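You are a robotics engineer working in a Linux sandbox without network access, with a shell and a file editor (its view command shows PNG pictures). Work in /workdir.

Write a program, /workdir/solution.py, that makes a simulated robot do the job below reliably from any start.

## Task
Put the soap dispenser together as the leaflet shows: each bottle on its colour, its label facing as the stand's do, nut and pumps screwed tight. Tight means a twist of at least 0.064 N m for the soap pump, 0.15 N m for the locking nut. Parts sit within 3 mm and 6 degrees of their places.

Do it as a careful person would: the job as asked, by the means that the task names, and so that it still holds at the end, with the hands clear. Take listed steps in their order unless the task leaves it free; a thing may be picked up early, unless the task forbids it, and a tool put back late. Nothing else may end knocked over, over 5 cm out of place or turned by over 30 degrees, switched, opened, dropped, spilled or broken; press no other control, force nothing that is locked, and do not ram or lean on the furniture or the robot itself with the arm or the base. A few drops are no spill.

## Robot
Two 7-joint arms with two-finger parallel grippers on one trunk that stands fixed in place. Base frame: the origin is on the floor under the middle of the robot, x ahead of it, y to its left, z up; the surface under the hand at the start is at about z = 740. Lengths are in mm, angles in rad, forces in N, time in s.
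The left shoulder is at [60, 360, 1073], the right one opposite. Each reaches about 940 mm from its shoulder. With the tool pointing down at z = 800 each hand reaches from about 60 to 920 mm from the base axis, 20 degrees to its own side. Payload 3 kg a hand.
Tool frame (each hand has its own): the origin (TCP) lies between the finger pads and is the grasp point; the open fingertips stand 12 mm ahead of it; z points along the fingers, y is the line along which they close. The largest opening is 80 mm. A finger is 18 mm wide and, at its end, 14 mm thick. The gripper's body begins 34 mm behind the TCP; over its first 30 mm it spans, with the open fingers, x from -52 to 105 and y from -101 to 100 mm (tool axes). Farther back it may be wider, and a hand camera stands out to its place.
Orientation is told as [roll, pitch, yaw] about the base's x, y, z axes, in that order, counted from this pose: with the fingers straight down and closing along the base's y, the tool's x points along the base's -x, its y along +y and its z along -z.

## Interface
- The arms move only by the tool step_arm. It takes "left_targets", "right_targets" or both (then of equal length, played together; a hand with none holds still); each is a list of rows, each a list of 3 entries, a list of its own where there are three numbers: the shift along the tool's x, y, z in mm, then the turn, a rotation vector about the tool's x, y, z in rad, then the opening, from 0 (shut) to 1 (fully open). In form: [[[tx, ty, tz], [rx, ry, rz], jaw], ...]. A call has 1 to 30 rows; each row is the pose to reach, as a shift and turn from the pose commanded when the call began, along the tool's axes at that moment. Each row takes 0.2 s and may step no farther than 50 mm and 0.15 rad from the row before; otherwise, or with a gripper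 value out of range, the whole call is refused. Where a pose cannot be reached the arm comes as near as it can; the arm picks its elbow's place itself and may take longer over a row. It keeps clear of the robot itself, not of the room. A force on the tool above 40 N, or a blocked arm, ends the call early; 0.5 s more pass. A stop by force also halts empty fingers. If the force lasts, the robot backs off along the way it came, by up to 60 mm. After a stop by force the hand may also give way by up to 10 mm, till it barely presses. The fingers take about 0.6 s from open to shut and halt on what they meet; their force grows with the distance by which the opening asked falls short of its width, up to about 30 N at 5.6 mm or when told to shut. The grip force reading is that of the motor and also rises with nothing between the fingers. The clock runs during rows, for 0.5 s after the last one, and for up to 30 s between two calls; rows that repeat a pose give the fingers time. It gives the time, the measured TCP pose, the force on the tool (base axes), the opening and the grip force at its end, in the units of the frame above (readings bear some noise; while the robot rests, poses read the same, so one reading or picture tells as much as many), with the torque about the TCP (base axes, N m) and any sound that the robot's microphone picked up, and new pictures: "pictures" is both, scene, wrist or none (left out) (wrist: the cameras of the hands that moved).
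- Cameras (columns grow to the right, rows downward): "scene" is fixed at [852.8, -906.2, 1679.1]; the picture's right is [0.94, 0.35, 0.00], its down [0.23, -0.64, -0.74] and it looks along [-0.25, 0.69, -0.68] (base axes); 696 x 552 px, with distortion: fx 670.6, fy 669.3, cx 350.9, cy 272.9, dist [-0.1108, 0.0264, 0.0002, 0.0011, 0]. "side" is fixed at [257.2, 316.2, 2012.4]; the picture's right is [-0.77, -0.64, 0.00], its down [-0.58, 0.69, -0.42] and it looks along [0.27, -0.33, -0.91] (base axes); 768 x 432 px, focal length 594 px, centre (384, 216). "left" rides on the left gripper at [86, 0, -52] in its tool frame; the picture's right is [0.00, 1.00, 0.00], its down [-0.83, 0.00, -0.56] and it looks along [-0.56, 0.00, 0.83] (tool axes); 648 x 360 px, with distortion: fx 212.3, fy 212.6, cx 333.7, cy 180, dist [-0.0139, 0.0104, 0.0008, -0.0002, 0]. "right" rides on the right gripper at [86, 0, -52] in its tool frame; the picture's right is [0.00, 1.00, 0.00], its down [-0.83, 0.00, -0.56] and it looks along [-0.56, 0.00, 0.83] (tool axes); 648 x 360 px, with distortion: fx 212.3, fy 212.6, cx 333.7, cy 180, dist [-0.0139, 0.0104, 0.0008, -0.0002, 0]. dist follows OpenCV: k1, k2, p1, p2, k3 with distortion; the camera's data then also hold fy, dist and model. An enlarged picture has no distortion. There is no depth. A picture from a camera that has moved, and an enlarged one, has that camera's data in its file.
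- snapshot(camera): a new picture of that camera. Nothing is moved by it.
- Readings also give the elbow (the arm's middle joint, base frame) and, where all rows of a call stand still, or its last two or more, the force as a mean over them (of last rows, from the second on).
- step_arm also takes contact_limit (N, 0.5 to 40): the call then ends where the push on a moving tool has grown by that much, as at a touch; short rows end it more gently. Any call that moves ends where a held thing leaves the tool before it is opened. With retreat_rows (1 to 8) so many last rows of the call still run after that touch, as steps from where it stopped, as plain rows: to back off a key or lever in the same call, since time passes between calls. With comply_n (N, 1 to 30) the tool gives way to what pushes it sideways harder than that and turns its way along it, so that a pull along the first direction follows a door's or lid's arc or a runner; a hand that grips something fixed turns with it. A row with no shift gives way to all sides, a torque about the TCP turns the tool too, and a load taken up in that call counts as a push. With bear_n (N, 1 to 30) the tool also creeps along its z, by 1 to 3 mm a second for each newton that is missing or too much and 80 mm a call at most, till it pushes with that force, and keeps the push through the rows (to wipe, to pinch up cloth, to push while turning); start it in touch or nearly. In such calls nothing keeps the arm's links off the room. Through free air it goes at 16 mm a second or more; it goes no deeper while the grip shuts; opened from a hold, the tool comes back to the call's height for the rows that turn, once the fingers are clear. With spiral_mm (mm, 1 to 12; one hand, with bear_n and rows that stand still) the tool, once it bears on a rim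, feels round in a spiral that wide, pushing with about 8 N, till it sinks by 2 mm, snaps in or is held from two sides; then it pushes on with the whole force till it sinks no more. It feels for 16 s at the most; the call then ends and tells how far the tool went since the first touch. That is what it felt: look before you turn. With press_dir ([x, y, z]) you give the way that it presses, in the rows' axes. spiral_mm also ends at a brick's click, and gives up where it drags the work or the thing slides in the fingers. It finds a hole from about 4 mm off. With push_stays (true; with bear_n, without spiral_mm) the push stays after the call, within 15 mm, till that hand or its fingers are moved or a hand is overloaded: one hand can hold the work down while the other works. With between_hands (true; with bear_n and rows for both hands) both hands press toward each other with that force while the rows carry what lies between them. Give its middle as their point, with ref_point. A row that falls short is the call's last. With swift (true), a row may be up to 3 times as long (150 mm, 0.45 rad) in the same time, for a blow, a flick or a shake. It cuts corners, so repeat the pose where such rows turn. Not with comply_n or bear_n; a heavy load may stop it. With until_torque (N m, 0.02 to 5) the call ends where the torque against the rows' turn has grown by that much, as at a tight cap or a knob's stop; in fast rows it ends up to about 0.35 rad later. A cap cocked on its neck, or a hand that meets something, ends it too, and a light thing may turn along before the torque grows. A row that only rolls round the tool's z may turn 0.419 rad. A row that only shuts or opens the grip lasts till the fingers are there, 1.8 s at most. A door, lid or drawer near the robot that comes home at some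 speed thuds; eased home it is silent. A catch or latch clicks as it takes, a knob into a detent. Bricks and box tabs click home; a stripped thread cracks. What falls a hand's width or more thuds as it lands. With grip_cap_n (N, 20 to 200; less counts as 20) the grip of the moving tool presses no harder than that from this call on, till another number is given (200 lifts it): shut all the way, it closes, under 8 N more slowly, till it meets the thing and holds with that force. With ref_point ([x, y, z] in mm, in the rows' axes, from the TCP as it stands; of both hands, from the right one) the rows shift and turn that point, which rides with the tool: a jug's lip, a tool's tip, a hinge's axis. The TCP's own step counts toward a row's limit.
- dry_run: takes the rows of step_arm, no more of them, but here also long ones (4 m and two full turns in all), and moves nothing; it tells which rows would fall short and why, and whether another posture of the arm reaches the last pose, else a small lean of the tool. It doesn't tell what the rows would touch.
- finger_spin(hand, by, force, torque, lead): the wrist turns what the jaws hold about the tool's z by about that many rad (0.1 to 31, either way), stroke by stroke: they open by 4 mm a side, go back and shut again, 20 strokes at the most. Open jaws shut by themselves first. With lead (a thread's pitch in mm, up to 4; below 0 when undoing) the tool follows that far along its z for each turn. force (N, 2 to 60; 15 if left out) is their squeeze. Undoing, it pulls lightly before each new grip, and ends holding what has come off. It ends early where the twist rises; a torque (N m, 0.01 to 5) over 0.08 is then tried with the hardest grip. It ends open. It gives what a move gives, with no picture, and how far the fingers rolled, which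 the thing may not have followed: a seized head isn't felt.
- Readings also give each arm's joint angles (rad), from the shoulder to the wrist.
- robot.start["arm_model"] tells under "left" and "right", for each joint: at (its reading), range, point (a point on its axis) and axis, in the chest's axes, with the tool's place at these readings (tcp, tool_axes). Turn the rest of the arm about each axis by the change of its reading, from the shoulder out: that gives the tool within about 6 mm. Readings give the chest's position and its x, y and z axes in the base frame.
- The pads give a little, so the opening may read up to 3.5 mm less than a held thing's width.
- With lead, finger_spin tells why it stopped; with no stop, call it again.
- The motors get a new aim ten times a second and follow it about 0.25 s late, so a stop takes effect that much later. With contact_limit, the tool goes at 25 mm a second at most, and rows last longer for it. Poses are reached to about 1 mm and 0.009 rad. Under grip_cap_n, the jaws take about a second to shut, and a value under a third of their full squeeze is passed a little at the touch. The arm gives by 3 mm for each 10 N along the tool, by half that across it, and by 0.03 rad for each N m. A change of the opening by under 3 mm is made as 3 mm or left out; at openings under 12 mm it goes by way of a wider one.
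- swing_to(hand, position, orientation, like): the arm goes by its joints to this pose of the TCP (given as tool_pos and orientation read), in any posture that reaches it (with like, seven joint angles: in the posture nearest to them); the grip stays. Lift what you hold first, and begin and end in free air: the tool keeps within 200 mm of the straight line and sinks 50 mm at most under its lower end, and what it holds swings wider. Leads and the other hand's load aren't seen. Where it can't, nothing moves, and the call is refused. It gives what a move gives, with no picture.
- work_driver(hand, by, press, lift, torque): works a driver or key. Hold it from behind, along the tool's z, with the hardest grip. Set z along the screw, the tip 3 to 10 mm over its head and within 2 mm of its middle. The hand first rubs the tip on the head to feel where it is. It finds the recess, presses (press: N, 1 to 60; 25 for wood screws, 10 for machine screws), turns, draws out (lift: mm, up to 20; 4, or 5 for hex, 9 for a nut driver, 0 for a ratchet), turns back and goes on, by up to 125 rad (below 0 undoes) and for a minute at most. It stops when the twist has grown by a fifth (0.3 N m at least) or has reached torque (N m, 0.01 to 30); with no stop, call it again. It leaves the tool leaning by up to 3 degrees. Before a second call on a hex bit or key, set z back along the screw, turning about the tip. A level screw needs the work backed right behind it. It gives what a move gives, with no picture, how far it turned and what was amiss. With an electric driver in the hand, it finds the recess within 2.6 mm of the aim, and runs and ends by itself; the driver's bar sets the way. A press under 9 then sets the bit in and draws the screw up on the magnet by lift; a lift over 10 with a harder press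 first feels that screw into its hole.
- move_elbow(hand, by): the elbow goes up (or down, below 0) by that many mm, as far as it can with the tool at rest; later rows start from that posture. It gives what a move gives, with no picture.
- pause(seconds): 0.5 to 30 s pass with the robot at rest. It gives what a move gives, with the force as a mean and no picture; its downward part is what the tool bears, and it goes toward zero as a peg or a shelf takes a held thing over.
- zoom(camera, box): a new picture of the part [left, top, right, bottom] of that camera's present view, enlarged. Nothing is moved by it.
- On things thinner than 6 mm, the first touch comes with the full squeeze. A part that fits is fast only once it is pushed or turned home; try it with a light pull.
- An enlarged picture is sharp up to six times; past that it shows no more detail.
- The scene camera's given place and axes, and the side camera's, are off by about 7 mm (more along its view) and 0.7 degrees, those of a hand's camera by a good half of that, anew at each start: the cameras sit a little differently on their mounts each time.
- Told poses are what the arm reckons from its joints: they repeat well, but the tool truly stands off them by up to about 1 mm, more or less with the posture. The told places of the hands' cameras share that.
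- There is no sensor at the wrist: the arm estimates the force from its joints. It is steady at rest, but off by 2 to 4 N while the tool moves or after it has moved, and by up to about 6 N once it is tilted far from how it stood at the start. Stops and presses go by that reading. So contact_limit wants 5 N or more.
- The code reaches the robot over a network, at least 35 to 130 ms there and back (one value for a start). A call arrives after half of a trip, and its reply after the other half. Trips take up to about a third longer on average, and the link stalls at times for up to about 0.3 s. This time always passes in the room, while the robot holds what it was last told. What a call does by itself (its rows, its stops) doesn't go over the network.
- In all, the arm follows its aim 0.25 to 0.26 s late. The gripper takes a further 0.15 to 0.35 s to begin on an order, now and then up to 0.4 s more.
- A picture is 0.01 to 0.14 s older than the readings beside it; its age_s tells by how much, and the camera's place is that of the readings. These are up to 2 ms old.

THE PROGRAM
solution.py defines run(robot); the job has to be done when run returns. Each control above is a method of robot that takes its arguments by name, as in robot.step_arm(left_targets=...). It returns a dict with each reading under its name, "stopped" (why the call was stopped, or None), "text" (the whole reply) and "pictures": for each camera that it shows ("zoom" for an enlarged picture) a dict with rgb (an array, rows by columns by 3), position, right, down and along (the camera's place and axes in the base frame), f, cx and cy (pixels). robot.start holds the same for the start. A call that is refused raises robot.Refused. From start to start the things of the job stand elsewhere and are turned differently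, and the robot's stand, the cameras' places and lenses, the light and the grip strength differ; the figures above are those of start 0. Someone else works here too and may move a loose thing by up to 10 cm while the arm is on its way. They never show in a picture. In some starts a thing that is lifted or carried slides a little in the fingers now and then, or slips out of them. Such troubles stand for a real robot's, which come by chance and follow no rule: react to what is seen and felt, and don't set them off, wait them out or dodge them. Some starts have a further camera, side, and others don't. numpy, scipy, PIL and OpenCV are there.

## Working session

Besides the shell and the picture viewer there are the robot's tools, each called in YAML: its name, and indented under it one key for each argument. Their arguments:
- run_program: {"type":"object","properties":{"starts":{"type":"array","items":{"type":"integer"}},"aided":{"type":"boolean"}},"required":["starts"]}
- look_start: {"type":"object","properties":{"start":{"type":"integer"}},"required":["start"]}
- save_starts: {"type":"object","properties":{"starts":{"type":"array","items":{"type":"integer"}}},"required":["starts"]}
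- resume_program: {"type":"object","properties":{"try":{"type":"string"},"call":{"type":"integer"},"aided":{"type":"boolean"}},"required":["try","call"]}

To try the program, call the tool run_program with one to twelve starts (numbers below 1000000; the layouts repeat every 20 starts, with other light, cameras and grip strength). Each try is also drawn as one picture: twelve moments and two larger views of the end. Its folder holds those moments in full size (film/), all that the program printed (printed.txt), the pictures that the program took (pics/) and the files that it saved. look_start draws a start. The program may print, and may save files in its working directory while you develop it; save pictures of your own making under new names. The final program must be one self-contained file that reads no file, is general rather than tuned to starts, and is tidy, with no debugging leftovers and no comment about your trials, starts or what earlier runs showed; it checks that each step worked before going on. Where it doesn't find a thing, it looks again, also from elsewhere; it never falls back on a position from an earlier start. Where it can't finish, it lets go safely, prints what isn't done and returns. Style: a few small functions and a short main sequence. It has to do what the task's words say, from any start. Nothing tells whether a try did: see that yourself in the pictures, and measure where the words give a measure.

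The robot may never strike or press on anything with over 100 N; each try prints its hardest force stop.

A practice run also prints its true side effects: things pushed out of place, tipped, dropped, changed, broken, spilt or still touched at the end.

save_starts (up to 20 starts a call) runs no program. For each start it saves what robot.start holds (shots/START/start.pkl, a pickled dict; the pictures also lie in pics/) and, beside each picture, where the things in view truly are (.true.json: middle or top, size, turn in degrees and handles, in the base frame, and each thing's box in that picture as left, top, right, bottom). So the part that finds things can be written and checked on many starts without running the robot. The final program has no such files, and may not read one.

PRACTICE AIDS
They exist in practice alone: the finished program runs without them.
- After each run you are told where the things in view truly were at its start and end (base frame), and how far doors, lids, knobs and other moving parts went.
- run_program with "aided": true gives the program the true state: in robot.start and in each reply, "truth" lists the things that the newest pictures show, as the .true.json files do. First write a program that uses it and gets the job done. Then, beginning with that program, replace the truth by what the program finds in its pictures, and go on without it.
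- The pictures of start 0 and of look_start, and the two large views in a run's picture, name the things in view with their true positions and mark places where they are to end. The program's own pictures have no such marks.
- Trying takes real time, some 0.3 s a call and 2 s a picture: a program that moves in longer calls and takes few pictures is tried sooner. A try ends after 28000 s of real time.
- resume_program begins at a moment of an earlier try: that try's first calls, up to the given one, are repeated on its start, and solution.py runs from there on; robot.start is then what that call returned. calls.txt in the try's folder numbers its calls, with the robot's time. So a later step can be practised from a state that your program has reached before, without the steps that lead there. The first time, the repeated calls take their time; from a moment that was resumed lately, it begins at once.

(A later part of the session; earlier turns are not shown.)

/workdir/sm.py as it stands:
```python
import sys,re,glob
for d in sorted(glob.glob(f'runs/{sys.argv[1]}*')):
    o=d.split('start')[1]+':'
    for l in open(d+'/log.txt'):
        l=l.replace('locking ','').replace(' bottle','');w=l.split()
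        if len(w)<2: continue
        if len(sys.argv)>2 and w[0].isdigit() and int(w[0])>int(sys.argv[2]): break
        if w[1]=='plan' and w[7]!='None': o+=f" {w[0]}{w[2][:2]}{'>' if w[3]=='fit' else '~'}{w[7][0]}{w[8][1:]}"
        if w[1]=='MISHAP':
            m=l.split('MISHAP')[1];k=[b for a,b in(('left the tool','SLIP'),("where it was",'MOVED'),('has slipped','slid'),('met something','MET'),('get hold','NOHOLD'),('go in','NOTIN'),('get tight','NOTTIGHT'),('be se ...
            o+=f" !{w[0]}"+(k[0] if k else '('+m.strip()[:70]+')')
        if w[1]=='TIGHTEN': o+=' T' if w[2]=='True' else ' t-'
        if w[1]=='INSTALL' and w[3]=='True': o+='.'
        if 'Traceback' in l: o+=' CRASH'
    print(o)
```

run_program:
  starts: [56,57,58,59,60,61,62,63,64,65,66,67]
  aided: false

```text
start 56: the program ran to its end; ended at 802 s after 537 calls; force stops 0; side effects: none; picture: runs/031_start56/film.png
truly, at the start (base frame, mm): yellow dispenser bottle middle [488.0, 239.0, 761.0], turned -117.0 degrees; blue dispenser bottle middle [723.0, 257.0, 811.0], turned 68.0 degrees; green dispenser bottle middle [839.0, 282.0, 811.0], turned -171.0 degrees; locking bar middle [635.0, 10.0, 758.0], turned -90.0 degrees; soap pump middle [627.0, -268.0, 754.0], turned 13.0 degrees; soap pump middle [563.0, -127.0, 754.0], turned -103.0 degrees; soap pump middle [700.0, -323.0, 753.0], turned -115.0 degrees; locking nut middle [831.0, -110.0, 759.0], turned 17.0 degrees; dispenser stand middle [755.0, 10.0, 813.0], turned -90.0 degrees; dispenser work board middle [725.0, 10.0, 784.0], turned -90.0 degrees
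truly, at the end (base frame, mm): yellow dispenser bottle middle [755.0, 71.0, 821.0], turned -92.0 degrees; blue dispenser bottle middle [755.0, 9.0, 821.0], turned -92.0 degrees; green dispenser bottle middle [755.0, -53.0, 821.0], turned -92.0 degrees; locking bar middle [755.0, 10.0, 857.0], turned -90.0 degrees; soap pump middle [752.0, -53.0, 850.0], turned -91.0 degrees; soap pump middle [751.0, 71.0, 850.0], turned -86.0 degrees; soap pump middle [752.0, 9.0, 850.0], turned -91.0 degrees; locking nut middle [755.0, -109.0, 873.0], turned -102.0 degrees
The dispenser is assembled.
t 801.8 calls 537 mishaps 1

start 57: the program ran to its end; ended at 711 s after 496 calls; force stops 0; side effects: none; picture: runs/031_start57/film.png
truly, at the start (base frame, mm): yellow dispenser bottle middle [600.0, 237.0, 811.0], turned -75.0 degrees; blue dispenser bottle middle [514.0, 257.0, 811.0], turned -105.0 degrees; green dispenser bottle middle [732.0, -32.0, 811.0], turned 80.0 degrees; locking bar middle [566.0, 17.0, 758.0], turned 92.0 degrees; soap pump middle [524.0, -187.0, 762.0], turned -86.0 degrees; soap pump middle [748.0, -128.0, 767.0], turned 67.0 degrees; soap pump middle [692.0, -270.0, 764.0], turned -105.0 degrees; locking nut middle [479.0, -34.0, 759.0], turned -62.0 degrees; dispenser stand middle [655.0, 10.0, 813.0], turned -90.0 degrees; dispenser work board middle [625.0, 10.0, 784.0], turned -90.0 degrees; soap dispenser leaflet middle [901.0, 0.0, 873.0], turned -91.0 degrees
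truly, at the end (base frame, mm): yellow dispenser bottle middle [655.0, 72.0, 821.0], turned -92.0 degrees; blue dispenser bottle middle [655.0, 10.0, 821.0], turned -92.0 degrees; green dispenser bottle middle [654.0, -52.0, 821.0], turned -92.0 degrees; locking bar middle [656.0, 11.0, 857.0], turned 90.0 degrees; soap pump middle [651.0, 72.0, 850.0], turned -87.0 degrees; soap pump middle [651.0, -52.0, 850.0], turned -91.0 degrees; soap pump middle [651.0, 10.0, 850.0], turned -87.0 degrees; locking nut middle [654.0, -108.0, 873.0], turned -80.0 degrees
The dispenser is assembled.
t 710.8 calls 496 mishaps 0

start 58: the program ran to its end; ended at 666 s after 466 calls; force stops 0; side effects: none; picture: runs/031_start58/film.png
truly, at the start (base frame, mm): yellow dispenser bottle middle [609.0, 262.0, 811.0], turned 70.0 degrees; blue dispenser bottle middle [485.0, 235.0, 811.0], turned -143.0 degrees; green dispenser bottle middle [745.0, 201.0, 811.0], turned -121.0 degrees; locking bar middle [535.0, 60.0, 758.0], turned -90.0 degrees; soap pump middle [714.0, -190.0, 764.0], turned 73.0 degrees; soap pump middle [657.0, -183.0, 811.0], turned 38.0 degrees; soap pump middle [749.0, -140.0, 764.0], turned -137.0 degrees; locking nut middle [456.0, -48.0, 748.0], turned -109.0 degrees; dispenser work board middle [625.0, 60.0, 784.0], turned -90.0 degrees; dispenser stand middle [655.0, 60.0, 813.0], turned -90.0 degrees; soap dispenser leaflet middle [901.0, 74.0, 873.0], turned -90.0 degrees
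truly, at the end (base frame, mm): yellow dispenser bottle middle [655.0, 122.0, 821.0], turned -92.0 degrees; blue dispenser bottle middle [655.0, 59.0, 821.0], turned -92.0 degrees; green dispenser bottle middle [655.0, -2.0, 821.0], turned -92.0 degrees; locking bar middle [654.0, 60.0, 857.0], turned -90.0 degrees; soap pump middle [651.0, 60.0, 850.0], turned -94.0 degrees; soap pump middle [651.0, 122.0, 850.0], turned -90.0 degrees; soap pump middle [651.0, -2.0, 850.0], turned -92.0 degrees; locking nut middle [655.0, -58.0, 873.0], turned -148.0 degrees
The dispenser is assembled.
t 665.6 calls 466 mishaps 0

start 59: the program ran to its end; ended at 839 s after 542 calls; force stops 0; side effects: none; picture: runs/031_start59/film.png
truly, at the start (base frame, mm): yellow dispenser bottle middle [418.0, 240.0, 761.0], turned 79.0 degrees; blue dispenser bottle middle [553.0, 297.0, 811.0], turned -177.0 degrees; green dispenser bottle middle [671.0, 323.0, 811.0], turned 161.0 degrees; locking bar middle [585.0, 60.0, 758.0], turned -90.0 degrees; soap pump middle [505.0, -220.0, 755.0], turned -148.0 degrees; soap pump middle [689.0, -190.0, 765.0], turned 88.0 degrees; soap pump middle [768.0, 48.0, 764.0], turned 165.0 degrees; locking nut middle [648.0, -243.0, 752.0], turned -11.0 degrees; dispenser work board middle [675.0, 60.0, 784.0], turned -90.0 degrees; dispenser stand middle [705.0, 60.0, 813.0], turned -90.0 degrees
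truly, at the end (base frame, mm): yellow dispenser bottle middle [704.0, 122.0, 821.0], turned -92.0 degrees; blue dispenser bottle middle [704.0, 60.0, 821.0], turned -92.0 degrees; green dispenser bottle middle [704.0, -2.0, 821.0], turned -92.0 degrees; locking bar middle [704.0, 61.0, 857.0], turned -91.0 degrees; soap pump middle [701.0, 122.0, 850.0], turned -92.0 degrees; soap pump middle [700.0, -2.0, 850.0], turned -92.0 degrees; soap pump middle [701.0, 60.0, 850.0], turned -95.0 degrees; locking nut middle [703.0, -58.0, 873.0], turned 0.0 degrees
The dispenser is assembled.
t 839.2 calls 542 mishaps 2

start 60: the program ran to its end; ended at 961 s after 714 calls; force stops 0; side effects: none; picture: runs/031_start60/film.png
truly, at the start (base frame, mm): yellow dispenser bottle middle [670.0, 245.0, 811.0], turned 125.0 degrees; blue dispenser bottle middle [376.0, -123.0, 761.0], turned 19.0 degrees; green dispenser bottle middle [746.0, 110.0, 811.0], turned -130.0 degrees; locking bar middle [535.0, -40.0, 758.0], turned -90.0 degrees; soap pump middle [769.0, -301.0, 754.0], turned 60.0 degrees; soap pump middle [662.0, -229.0, 812.0], turned -143.0 degrees; soap pump middle [604.0, -302.0, 764.0], turned 58.0 degrees; locking nut middle [461.0, -271.0, 748.0], turned 126.0 degrees; dispenser stand middle [655.0, -40.0, 813.0], turned -90.0 degrees; dispenser work board middle [625.0, -40.0, 784.0], turned -90.0 degrees; soap dispenser leaflet middle [891.0, -16.0, 873.0], turned -91.0 degrees
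truly, at the end (base frame, mm): yellow dispenser bottle middle [654.0, 21.0, 821.0], turned -91.0 degrees; blue dispenser bottle middle [654.0, -41.0, 821.0], turned -91.0 degrees; green dispenser bottle middle [654.0, -103.0, 821.0], turned -92.0 degrees; locking bar middle [654.0, -40.0, 857.0], turned -91.0 degrees; soap pump middle [650.0, -42.0, 850.0], turned -88.0 degrees; soap pump middle [650.0, -103.0, 850.0], turned -92.0 degrees; soap pump middle [651.0, 21.0, 850.0], turned -94.0 degrees; locking nut middle [653.0, -159.0, 873.0], turned 84.0 degrees
truly, parts that move: iron heat dial turns from 0 (shut) to 270 (open) degrees: 0 at the start, 0 to 0 on the way, 0 at the end
The dispenser is assembled.
t 960.9 calls 714 mishaps 2

start 61: the program ran to its end; ended at 1090 s after 740 calls; force stops 0; side effects: none; picture: runs/031_start61/film.png
truly, at the start (base frame, mm): yellow dispenser bottle middle [754.0, 143.0, 811.0], turned 128.0 degrees; blue dispenser bottle middle [696.0, 482.0, 761.0], turned -168.0 degrees; green dispenser bottle middle [875.0, 344.0, 763.0], turned -107.0 degrees; locking bar middle [535.0, 110.0, 758.0], turned -90.0 degrees; soap pump middle [762.0, -188.0, 764.0], turned -160.0 degrees; soap pump middle [617.0, -182.0, 764.0], turned -119.0 degrees; soap pump middle [400.0, -48.0, 753.0], turned 35.0 degrees; locking nut middle [482.0, -172.0, 759.0], turned -168.0 degrees; dispenser stand middle [655.0, 110.0, 813.0], turned -90.0 degrees; dispenser work board middle [625.0, 110.0, 784.0], turned -90.0 degrees; soap dispenser leaflet middle [895.0, 110.0, 873.0], turned -90.0 degrees
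truly, at the end (base frame, mm): yellow dispenser bottle middle [655.0, 172.0, 821.0], turned -92.0 degrees; blue dispenser bottle middle [655.0, 110.0, 821.0], turned -92.0 degrees; green dispenser bottle middle [654.0, 48.0, 821.0], turned -92.0 degrees; locking bar middle [655.0, 110.0, 857.0], turned -90.0 degrees; soap pump middle [651.0, 110.0, 850.0], turned -86.0 degrees; soap pump middle [651.0, 48.0, 850.0], turned -89.0 degrees; soap pump middle [651.0, 172.0, 850.0], turned -90.0 degrees; locking nut middle [654.0, -8.0, 873.0], turned -149.0 degrees
truly, parts that move: iron heat dial turns from 0 (shut) to 270 (open) degrees: 0 at the start, 0 to 0 on the way, 0 at the end
The dispenser is assembled.
t 1090.3 calls 739 mishaps 5

start 62: the program ran to its end; ended at 1303 s after 608 calls; force stops 0; side effects: none; picture: runs/031_start62/film.png
truly, at the start (base frame, mm): yellow dispenser bottle middle [647.0, 180.0, 811.0], turned 117.0 degrees; blue dispenser bottle middle [776.0, 494.0, 761.0], turned 11.0 degrees; green dispenser bottle middle [837.0, 266.0, 811.0], turned 103.0 degrees; locking bar middle [631.0, -21.0, 758.0], turned -92.0 degrees; soap pump middle [748.0, -182.0, 753.0], turned -1.0 degrees; soap pump middle [750.0, -46.0, 764.0], turned 77.0 degrees; soap pump middle [819.0, -207.0, 753.0], turned -93.0 degrees; locking nut middle [827.0, 103.0, 759.0], turned -127.0 degrees; dispenser stand middle [755.0, 110.0, 813.0], turned -90.0 degrees; dispenser work board middle [725.0, 110.0, 784.0], turned -90.0 degrees
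truly, at the end (base frame, mm): yellow dispenser bottle middle [756.0, 171.0, 821.0], turned -92.0 degrees; blue dispenser bottle middle [755.0, 109.0, 821.0], turned -92.0 degrees; green dispenser bottle middle [755.0, 47.0, 821.0], turned -92.0 degrees; locking bar middle [756.0, 110.0, 857.0], turned -90.0 degrees; soap pump middle [751.0, 47.0, 850.0], turned -94.0 degrees; soap pump middle [752.0, 109.0, 850.0], turned -92.0 degrees; soap pump middle [752.0, 171.0, 850.0], turned -93.0 degrees; locking nut middle [755.0, -9.0, 873.0], turned 130.0 degrees
The dispenser is assembled.
t 1303.3 calls 608 mishaps 1

start 63: the program ran to its end; ended at 693 s after 466 calls; force stops 0; side effects: none; picture: runs/031_start63/film.png
truly, at the start (base frame, mm): yellow dispenser bottle middle [588.0, 155.0, 811.0], turned -14.0 degrees; blue dispenser bottle middle [479.0, 165.0, 811.0], turned 177.0 degrees; green dispenser bottle middle [754.0, 146.0, 811.0], turned -66.0 degrees; locking bar middle [535.0, -90.0, 758.0], turned -90.0 degrees; soap pump middle [463.0, -233.0, 755.0], turned -179.0 degrees; soap pump middle [571.0, -381.0, 755.0], turned -9.0 degrees; soap pump middle [723.0, -1.0, 764.0], turned 132.0 degrees; locking nut middle [490.0, -338.0, 759.0], turned -5.0 degrees; dispenser work board middle [625.0, -90.0, 784.0], turned -90.0 degrees; dispenser stand middle [655.0, -90.0, 813.0], turned -90.0 degrees; soap dispenser leaflet middle [895.0, -90.0, 873.0], turned -90.0 degrees
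truly, at the end (base frame, mm): yellow dispenser bottle middle [655.0, -29.0, 821.0], turned -92.0 degrees; blue dispenser bottle middle [655.0, -91.0, 821.0], turned -92.0 degrees; green dispenser bottle middle [655.0, -153.0, 821.0], turned -92.0 degrees; locking bar middle [655.0, -91.0, 857.0], turned -90.0 degrees; soap pump middle [652.0, -153.0, 850.0], turned -91.0 degrees; soap pump middle [652.0, -28.0, 850.0], turned -93.0 degrees; soap pump middle [652.0, -91.0, 850.0], turned -92.0 degrees; locking nut middle [655.0, -209.0, 873.0], turned -46.0 degrees
The dispenser is assembled.
t 693.0 calls 466 mishaps 0

start 64: the program ran to its end; ended at 885 s after 606 calls; force stops 0; side effects: none; picture: runs/031_start64/film.png
truly, at the start (base frame, mm): yellow dispenser bottle middle [659.0, 220.0, 811.0], turned 171.0 degrees; blue dispenser bottle middle [657.0, 152.0, 811.0], turned -110.0 degrees; green dispenser bottle middle [748.0, 226.0, 811.0], turned -83.0 degrees; locking bar middle [535.0, -40.0, 758.0], turned -90.0 degrees; soap pump middle [482.0, -263.0, 764.0], turned 99.0 degrees; soap pump middle [696.0, -211.0, 764.0], turned 89.0 degrees; soap pump middle [725.0, -323.0, 754.0], turned 39.0 degrees; locking nut middle [642.0, -323.0, 759.0], turned -112.0 degrees; dispenser work board middle [625.0, -40.0, 784.0], turned -90.0 degrees; dispenser stand middle [655.0, -40.0, 813.0], turned -90.0 degrees; soap dispenser leaflet middle [895.0, -27.0, 873.0], turned -90.0 degrees
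truly, at the end (base frame, mm): yellow dispenser bottle middle [655.0, 22.0, 821.0], turned -92.0 degrees; blue dispenser bottle middle [655.0, -40.0, 821.0], turned -92.0 degrees; green dispenser bottle middle [655.0, -102.0, 821.0], turned -92.0 degrees; locking bar middle [655.0, -39.0, 857.0], turned -90.0 degrees; soap pump middle [651.0, 21.0, 850.0], turned -85.0 degrees; soap pump middle [651.0, -102.0, 850.0], turned -93.0 degrees; soap pump middle [651.0, -40.0, 850.0], turned -92.0 degrees; locking nut middle [655.0, -158.0, 873.0], turned -85.0 degrees
truly, parts that move: iron heat dial turns from 0 (shut) to 270 (open) degrees: 0 at the start, 0 to 0 on the way, 0 at the end
The dispenser is assembled.
t 885.4 calls 606 mishaps 3

start 65: the program ran to its end; ended at 735 s after 520 calls; force stops 0; side effects: none; picture: runs/031_start65/film.png
truly, at the start (base frame, mm): yellow dispenser bottle middle [670.0, 379.0, 761.0], turned 103.0 degrees; blue dispenser bottle middle [521.0, 288.0, 811.0], turned 83.0 degrees; green dispenser bottle middle [651.0, 294.0, 811.0], turned -17.0 degrees; locking bar middle [513.0, -20.0, 758.0], turned -70.0 degrees; soap pump middle [617.0, -266.0, 764.0], turned -112.0 degrees; soap pump middle [493.0, -247.0, 764.0], turned 157.0 degrees; soap pump middle [787.0, -284.0, 753.0], turned -47.0 degrees; locking nut middle [460.0, -187.0, 748.0], turned -168.0 degrees; dispenser stand middle [655.0, 10.0, 813.0], turned -90.0 degrees; dispenser work board middle [625.0, 10.0, 784.0], turned -90.0 degrees
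truly, at the end (base frame, mm): yellow dispenser bottle middle [654.0, 71.0, 821.0], turned -92.0 degrees; blue dispenser bottle middle [654.0, 9.0, 821.0], turned -92.0 degrees; green dispenser bottle middle [654.0, -53.0, 821.0], turned -92.0 degrees; locking bar middle [653.0, 10.0, 857.0], turned -90.0 degrees; soap pump middle [650.0, -53.0, 850.0], turned -90.0 degrees; soap pump middle [651.0, 71.0, 850.0], turned -84.0 degrees; soap pump middle [651.0, 10.0, 850.0], turned -91.0 degrees; locking nut middle [654.0, -109.0, 873.0], turned -155.0 degrees
The dispenser is assembled.
t 735.3 calls 520 mishaps 1

start 66: the program ran to its end; ended at 719 s after 489 calls; force stops 0; side effects: none; picture: runs/031_start66/film.png
truly, at the start (base frame, mm): yellow dispenser bottle middle [486.0, 229.0, 811.0], turned -170.0 degrees; blue dispenser bottle middle [382.0, 57.0, 761.0], turned 66.0 degrees; green dispenser bottle middle [753.0, 211.0, 811.0], turned -145.0 degrees; locking bar middle [535.0, 10.0, 758.0], turned -90.0 degrees; soap pump middle [724.0, -148.0, 764.0], turned 108.0 degrees; soap pump middle [575.0, -227.0, 812.0], turned -157.0 degrees; soap pump middle [464.0, -258.0, 764.0], turned 127.0 degrees; locking nut middle [464.0, -96.0, 754.0], turned -171.0 degrees; dispenser work board middle [625.0, 10.0, 784.0], turned -90.0 degrees; dispenser stand middle [655.0, 10.0, 813.0], turned -90.0 degrees
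truly, at the end (base frame, mm): yellow dispenser bottle middle [655.0, 72.0, 821.0], turned -92.0 degrees; blue dispenser bottle middle [655.0, 10.0, 821.0], turned -92.0 degrees; green dispenser bottle middle [654.0, -52.0, 821.0], turned -92.0 degrees; locking bar middle [655.0, 11.0, 857.0], turned -90.0 degrees; soap pump middle [651.0, -52.0, 850.0], turned -89.0 degrees; soap pump middle [651.0, 10.0, 850.0], turned -92.0 degrees; soap pump middle [651.0, 72.0, 850.0], turned -88.0 degrees; locking nut middle [654.0, -108.0, 873.0], turned -154.0 degrees
truly, parts that move: iron heat dial turns from 0 (shut) to 270 (open) degrees: 0 at the start, 0 to 0 on the way, 0 at the end
The dispenser is assembled.
t 719.0 calls 489 mishaps 1

start 67: the program ran to its end; ended at 948 s after 628 calls; force stops 0; side effects: none; picture: runs/031_start67/film.png
truly, at the start (base frame, mm): yellow dispenser bottle middle [638.0, 361.0, 811.0], turned 51.0 degrees; blue dispenser bottle middle [815.0, 396.0, 811.0], turned -38.0 degrees; green dispenser bottle middle [526.0, 337.0, 811.0], turned 47.0 degrees; locking bar middle [585.0, 110.0, 758.0], turned -90.0 degrees; soap pump middle [772.0, -81.0, 812.0], turned 166.0 degrees; soap pump middle [489.0, 3.0, 752.0], turned 157.0 degrees; soap pump middle [747.0, -171.0, 764.0], turned -103.0 degrees; locking nut middle [790.0, 13.0, 759.0], turned -172.0 degrees; dispenser work board middle [675.0, 110.0, 784.0], turned -90.0 degrees; dispenser stand middle [705.0, 110.0, 813.0], turned -90.0 degrees
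truly, at the end (base frame, mm): yellow dispenser bottle middle [705.0, 172.0, 821.0], turned -92.0 degrees; blue dispenser bottle middle [705.0, 110.0, 821.0], turned -92.0 degrees; green dispenser bottle middle [704.0, 48.0, 821.0], turned -92.0 degrees; locking bar middle [705.0, 109.0, 857.0], turned -90.0 degrees; soap pump middle [701.0, 172.0, 850.0], turned -91.0 degrees; soap pump middle [701.0, 110.0, 850.0], turned -92.0 degrees; soap pump middle [701.0, 48.0, 850.0], turned -93.0 degrees; locking nut middle [704.0, -8.0, 873.0], turned 163.0 degrees
truly, parts that move: iron heat dial turns from 0 (shut) to 270 (open) degrees: 0 at the start, 0 to 0 on the way, 0 at the end
The dispenser is assembled.
t 947.9 calls 628 mishaps 3
```

```bash
cd /workdir; python3 sm.py 031; ls runs/031_start62; cat tq.py st.py
```

```text
56: 41nu~r24 104ye~r42 135ye>l42. 173bl>l42. 206gr~l42 235gr>l42. 267ba>l52 !279MET 298ba>l52. 332nu>r24 T. 480pu>l30 T. 577pu~r30 616pu>l30 T. 709pu>r30 T.
57: 40ba~r52 100pu~r13 132ye>l42. 168bl>r42. 205gr>r22. 240ba>r52. 269nu>r24 T. 410pu>l30 t- T. 506pu~r41 543pu>r30 T. 624pu>r30 t- T.
58: 39ye>l42. 108bl>r42. 146gr>l42. 182ba>l52. 211nu>r24 T. 354pu>r30 T. 436pu~r41 467pu>r30 T. 543pu~r13 576pu>r30 T.
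59: 91pu~l41 !121SLIP 145ye>r42. 204bl>l42. 244gr>l42. 279ba>l52. 309nu>r24 T. 462pu~l5 !501MOVED 526pu>r30 T. 628pu>r30 T. 713pu~r41 746pu>r30 T.
60: 114ye>l42. 156bl~l42 189bl>l42 246bl>l22. 309gr>l42. 353ba>r52. 388nu>r24 T. 532pu~r41 563pu>r30 T. 648pu~r41 680pu>r30 T. 761pu>r30 !766MOVED !830UNSEEN 876pu>r30 T.
61: 116gr~l42 153ye>l42. 188bl~l42 220bl>l42 !239SLIP 263bl~l42 303bl>l42 !316SLIP 340bl>l42. 388gr~l42 !406SLIP 427gr~l42 465gr>l42. 498ba>l52. 527nu>l24 T. 666pu>l30 T. 746pu~r30 782pu>r30 !798(the right arm refused: it found no way there; nothing moved) 833pu>r30 T. 930pu~l41 !943MOVED 967pu~r41 1004pu>r30 T.
62: 46nu~l24 116pu~r45 158ye>l42. 199bl~l42 233bl>l42. 267gr>l42. 305ba>l52. 335nu>r24 t- t- t- T. 926pu~r13 !958MOVED 981pu>l30 T. 1095pu>l30 T. 1196pu>r30 T.
63: 44ye>r42. 105bl>r42. 138gr>l42. 175ba>r52. 208nu>r24 T. 345pu>r30 T. 430pu~l30 471pu>l30 T. 562pu~l41 593pu>r30 T.
64: 38ye>l42. 103bl>l42. 136gr>l42 !150SLIP 173gr>l42 !188SLIP 210gr>l22. 243ba>r52. 276nu>r24 T. 414pu~l30 449pu>l30 T. 536pu~r41 573pu>r30 !615NOTIN 679pu>r30 T. 771pu~r41 802pu>r30 T.
65: 37ye>l42. 105bl>l42. 138gr>l42 !152SLIP 174gr>l42. 220ba>l52. 247nu>r24 T. 392pu~r30 421pu>r30 T. 502pu~r41 534pu>r30 T. 614pu~r41 644pu>r30 t- T.
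66: 39ye>r42. 102bl~r42 134bl>r42. 168gr>l42. 208ba>r52. 243nu>l24 T. 387pu>r30 T. 487pu>r30 !493MOVED 509pu>r30 T. 602pu~r30 633pu>r30 t- T.
67: 42nu~l24 113ye>l42. 147bl>l42. 179gr>l42. 212ba>l52 !220MOVED 240ba>l52. 274nu>l24 T. 414pu>l30 !417MOVED 440pu~r5 477pu>l30 !518NOTIN 580pu>r30 T. 688pu~l5 720pu>r30 T. 822pu~r41 858pu>r30 T.
V.pkl
calls.txt
film
film.png
log.txt
pics
printed.txt
solution.py
import sys,re,glob
for d in sorted(glob.glob(f'runs/{sys.argv[1]}*')):
    o=d.split('start')[1]+':';on=False;last=''
    key=sys.argv[2] if len(sys.argv)>2 else 'nut'
    for l in open(d+'/log.txt'):
        if 'refit' in l and 'stand' not in l:
            m=re.search(r'TRUE.*, (\d+)\.0\] y(-?\d+)',l)
            on=key in l and m and int(m[1])>840
            if on and m[0][-14:]!=last: o+=f' [z{m[1]} y{m[2]}]';last=m[0][-14:]
        if on and ' . ' in l:
            m=re.search(r'step_ (\d+) .*Tz (\S+) w (\S+) g(\d+)',l)
            if m and m[1]=='1': o+=(' ' if int(m[4])>5 else ' o')+str(round(float(m[2])*100))
            elif m and 'until' in l: o+=(' U' if 'stopped' in l else ' u')+str(round(float(m[2])*100))
        if on and 'TIGHTEN' in l: o+=' '+l.split()[2][0]
    print(o)
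import pickle,sys,glob
for d in sorted(glob.glob(f'runs/{sys.argv[1]}*')):
    D=pickle.load(open(d+'/V.pkl','rb'));last=None;o=d.split('start')[1]+':'
    times={}
    for l in open(d+'/log.txt'):
        w=l.split()
        if len(w)>2 and w[1]=='.': times[int(w[2])]=w[0]
    for v in D['views']:
        for t in v['truth']:
            if 'stand' in t['name']:
                c=(*t['centre'],t['yaw'])
                if c!=last: o+=f" @{times.get(max([k for k in times if k<=v['call']],default=0),0)} "+','.join('%g'%x for x in c);last=c
    print(o[:600])
```

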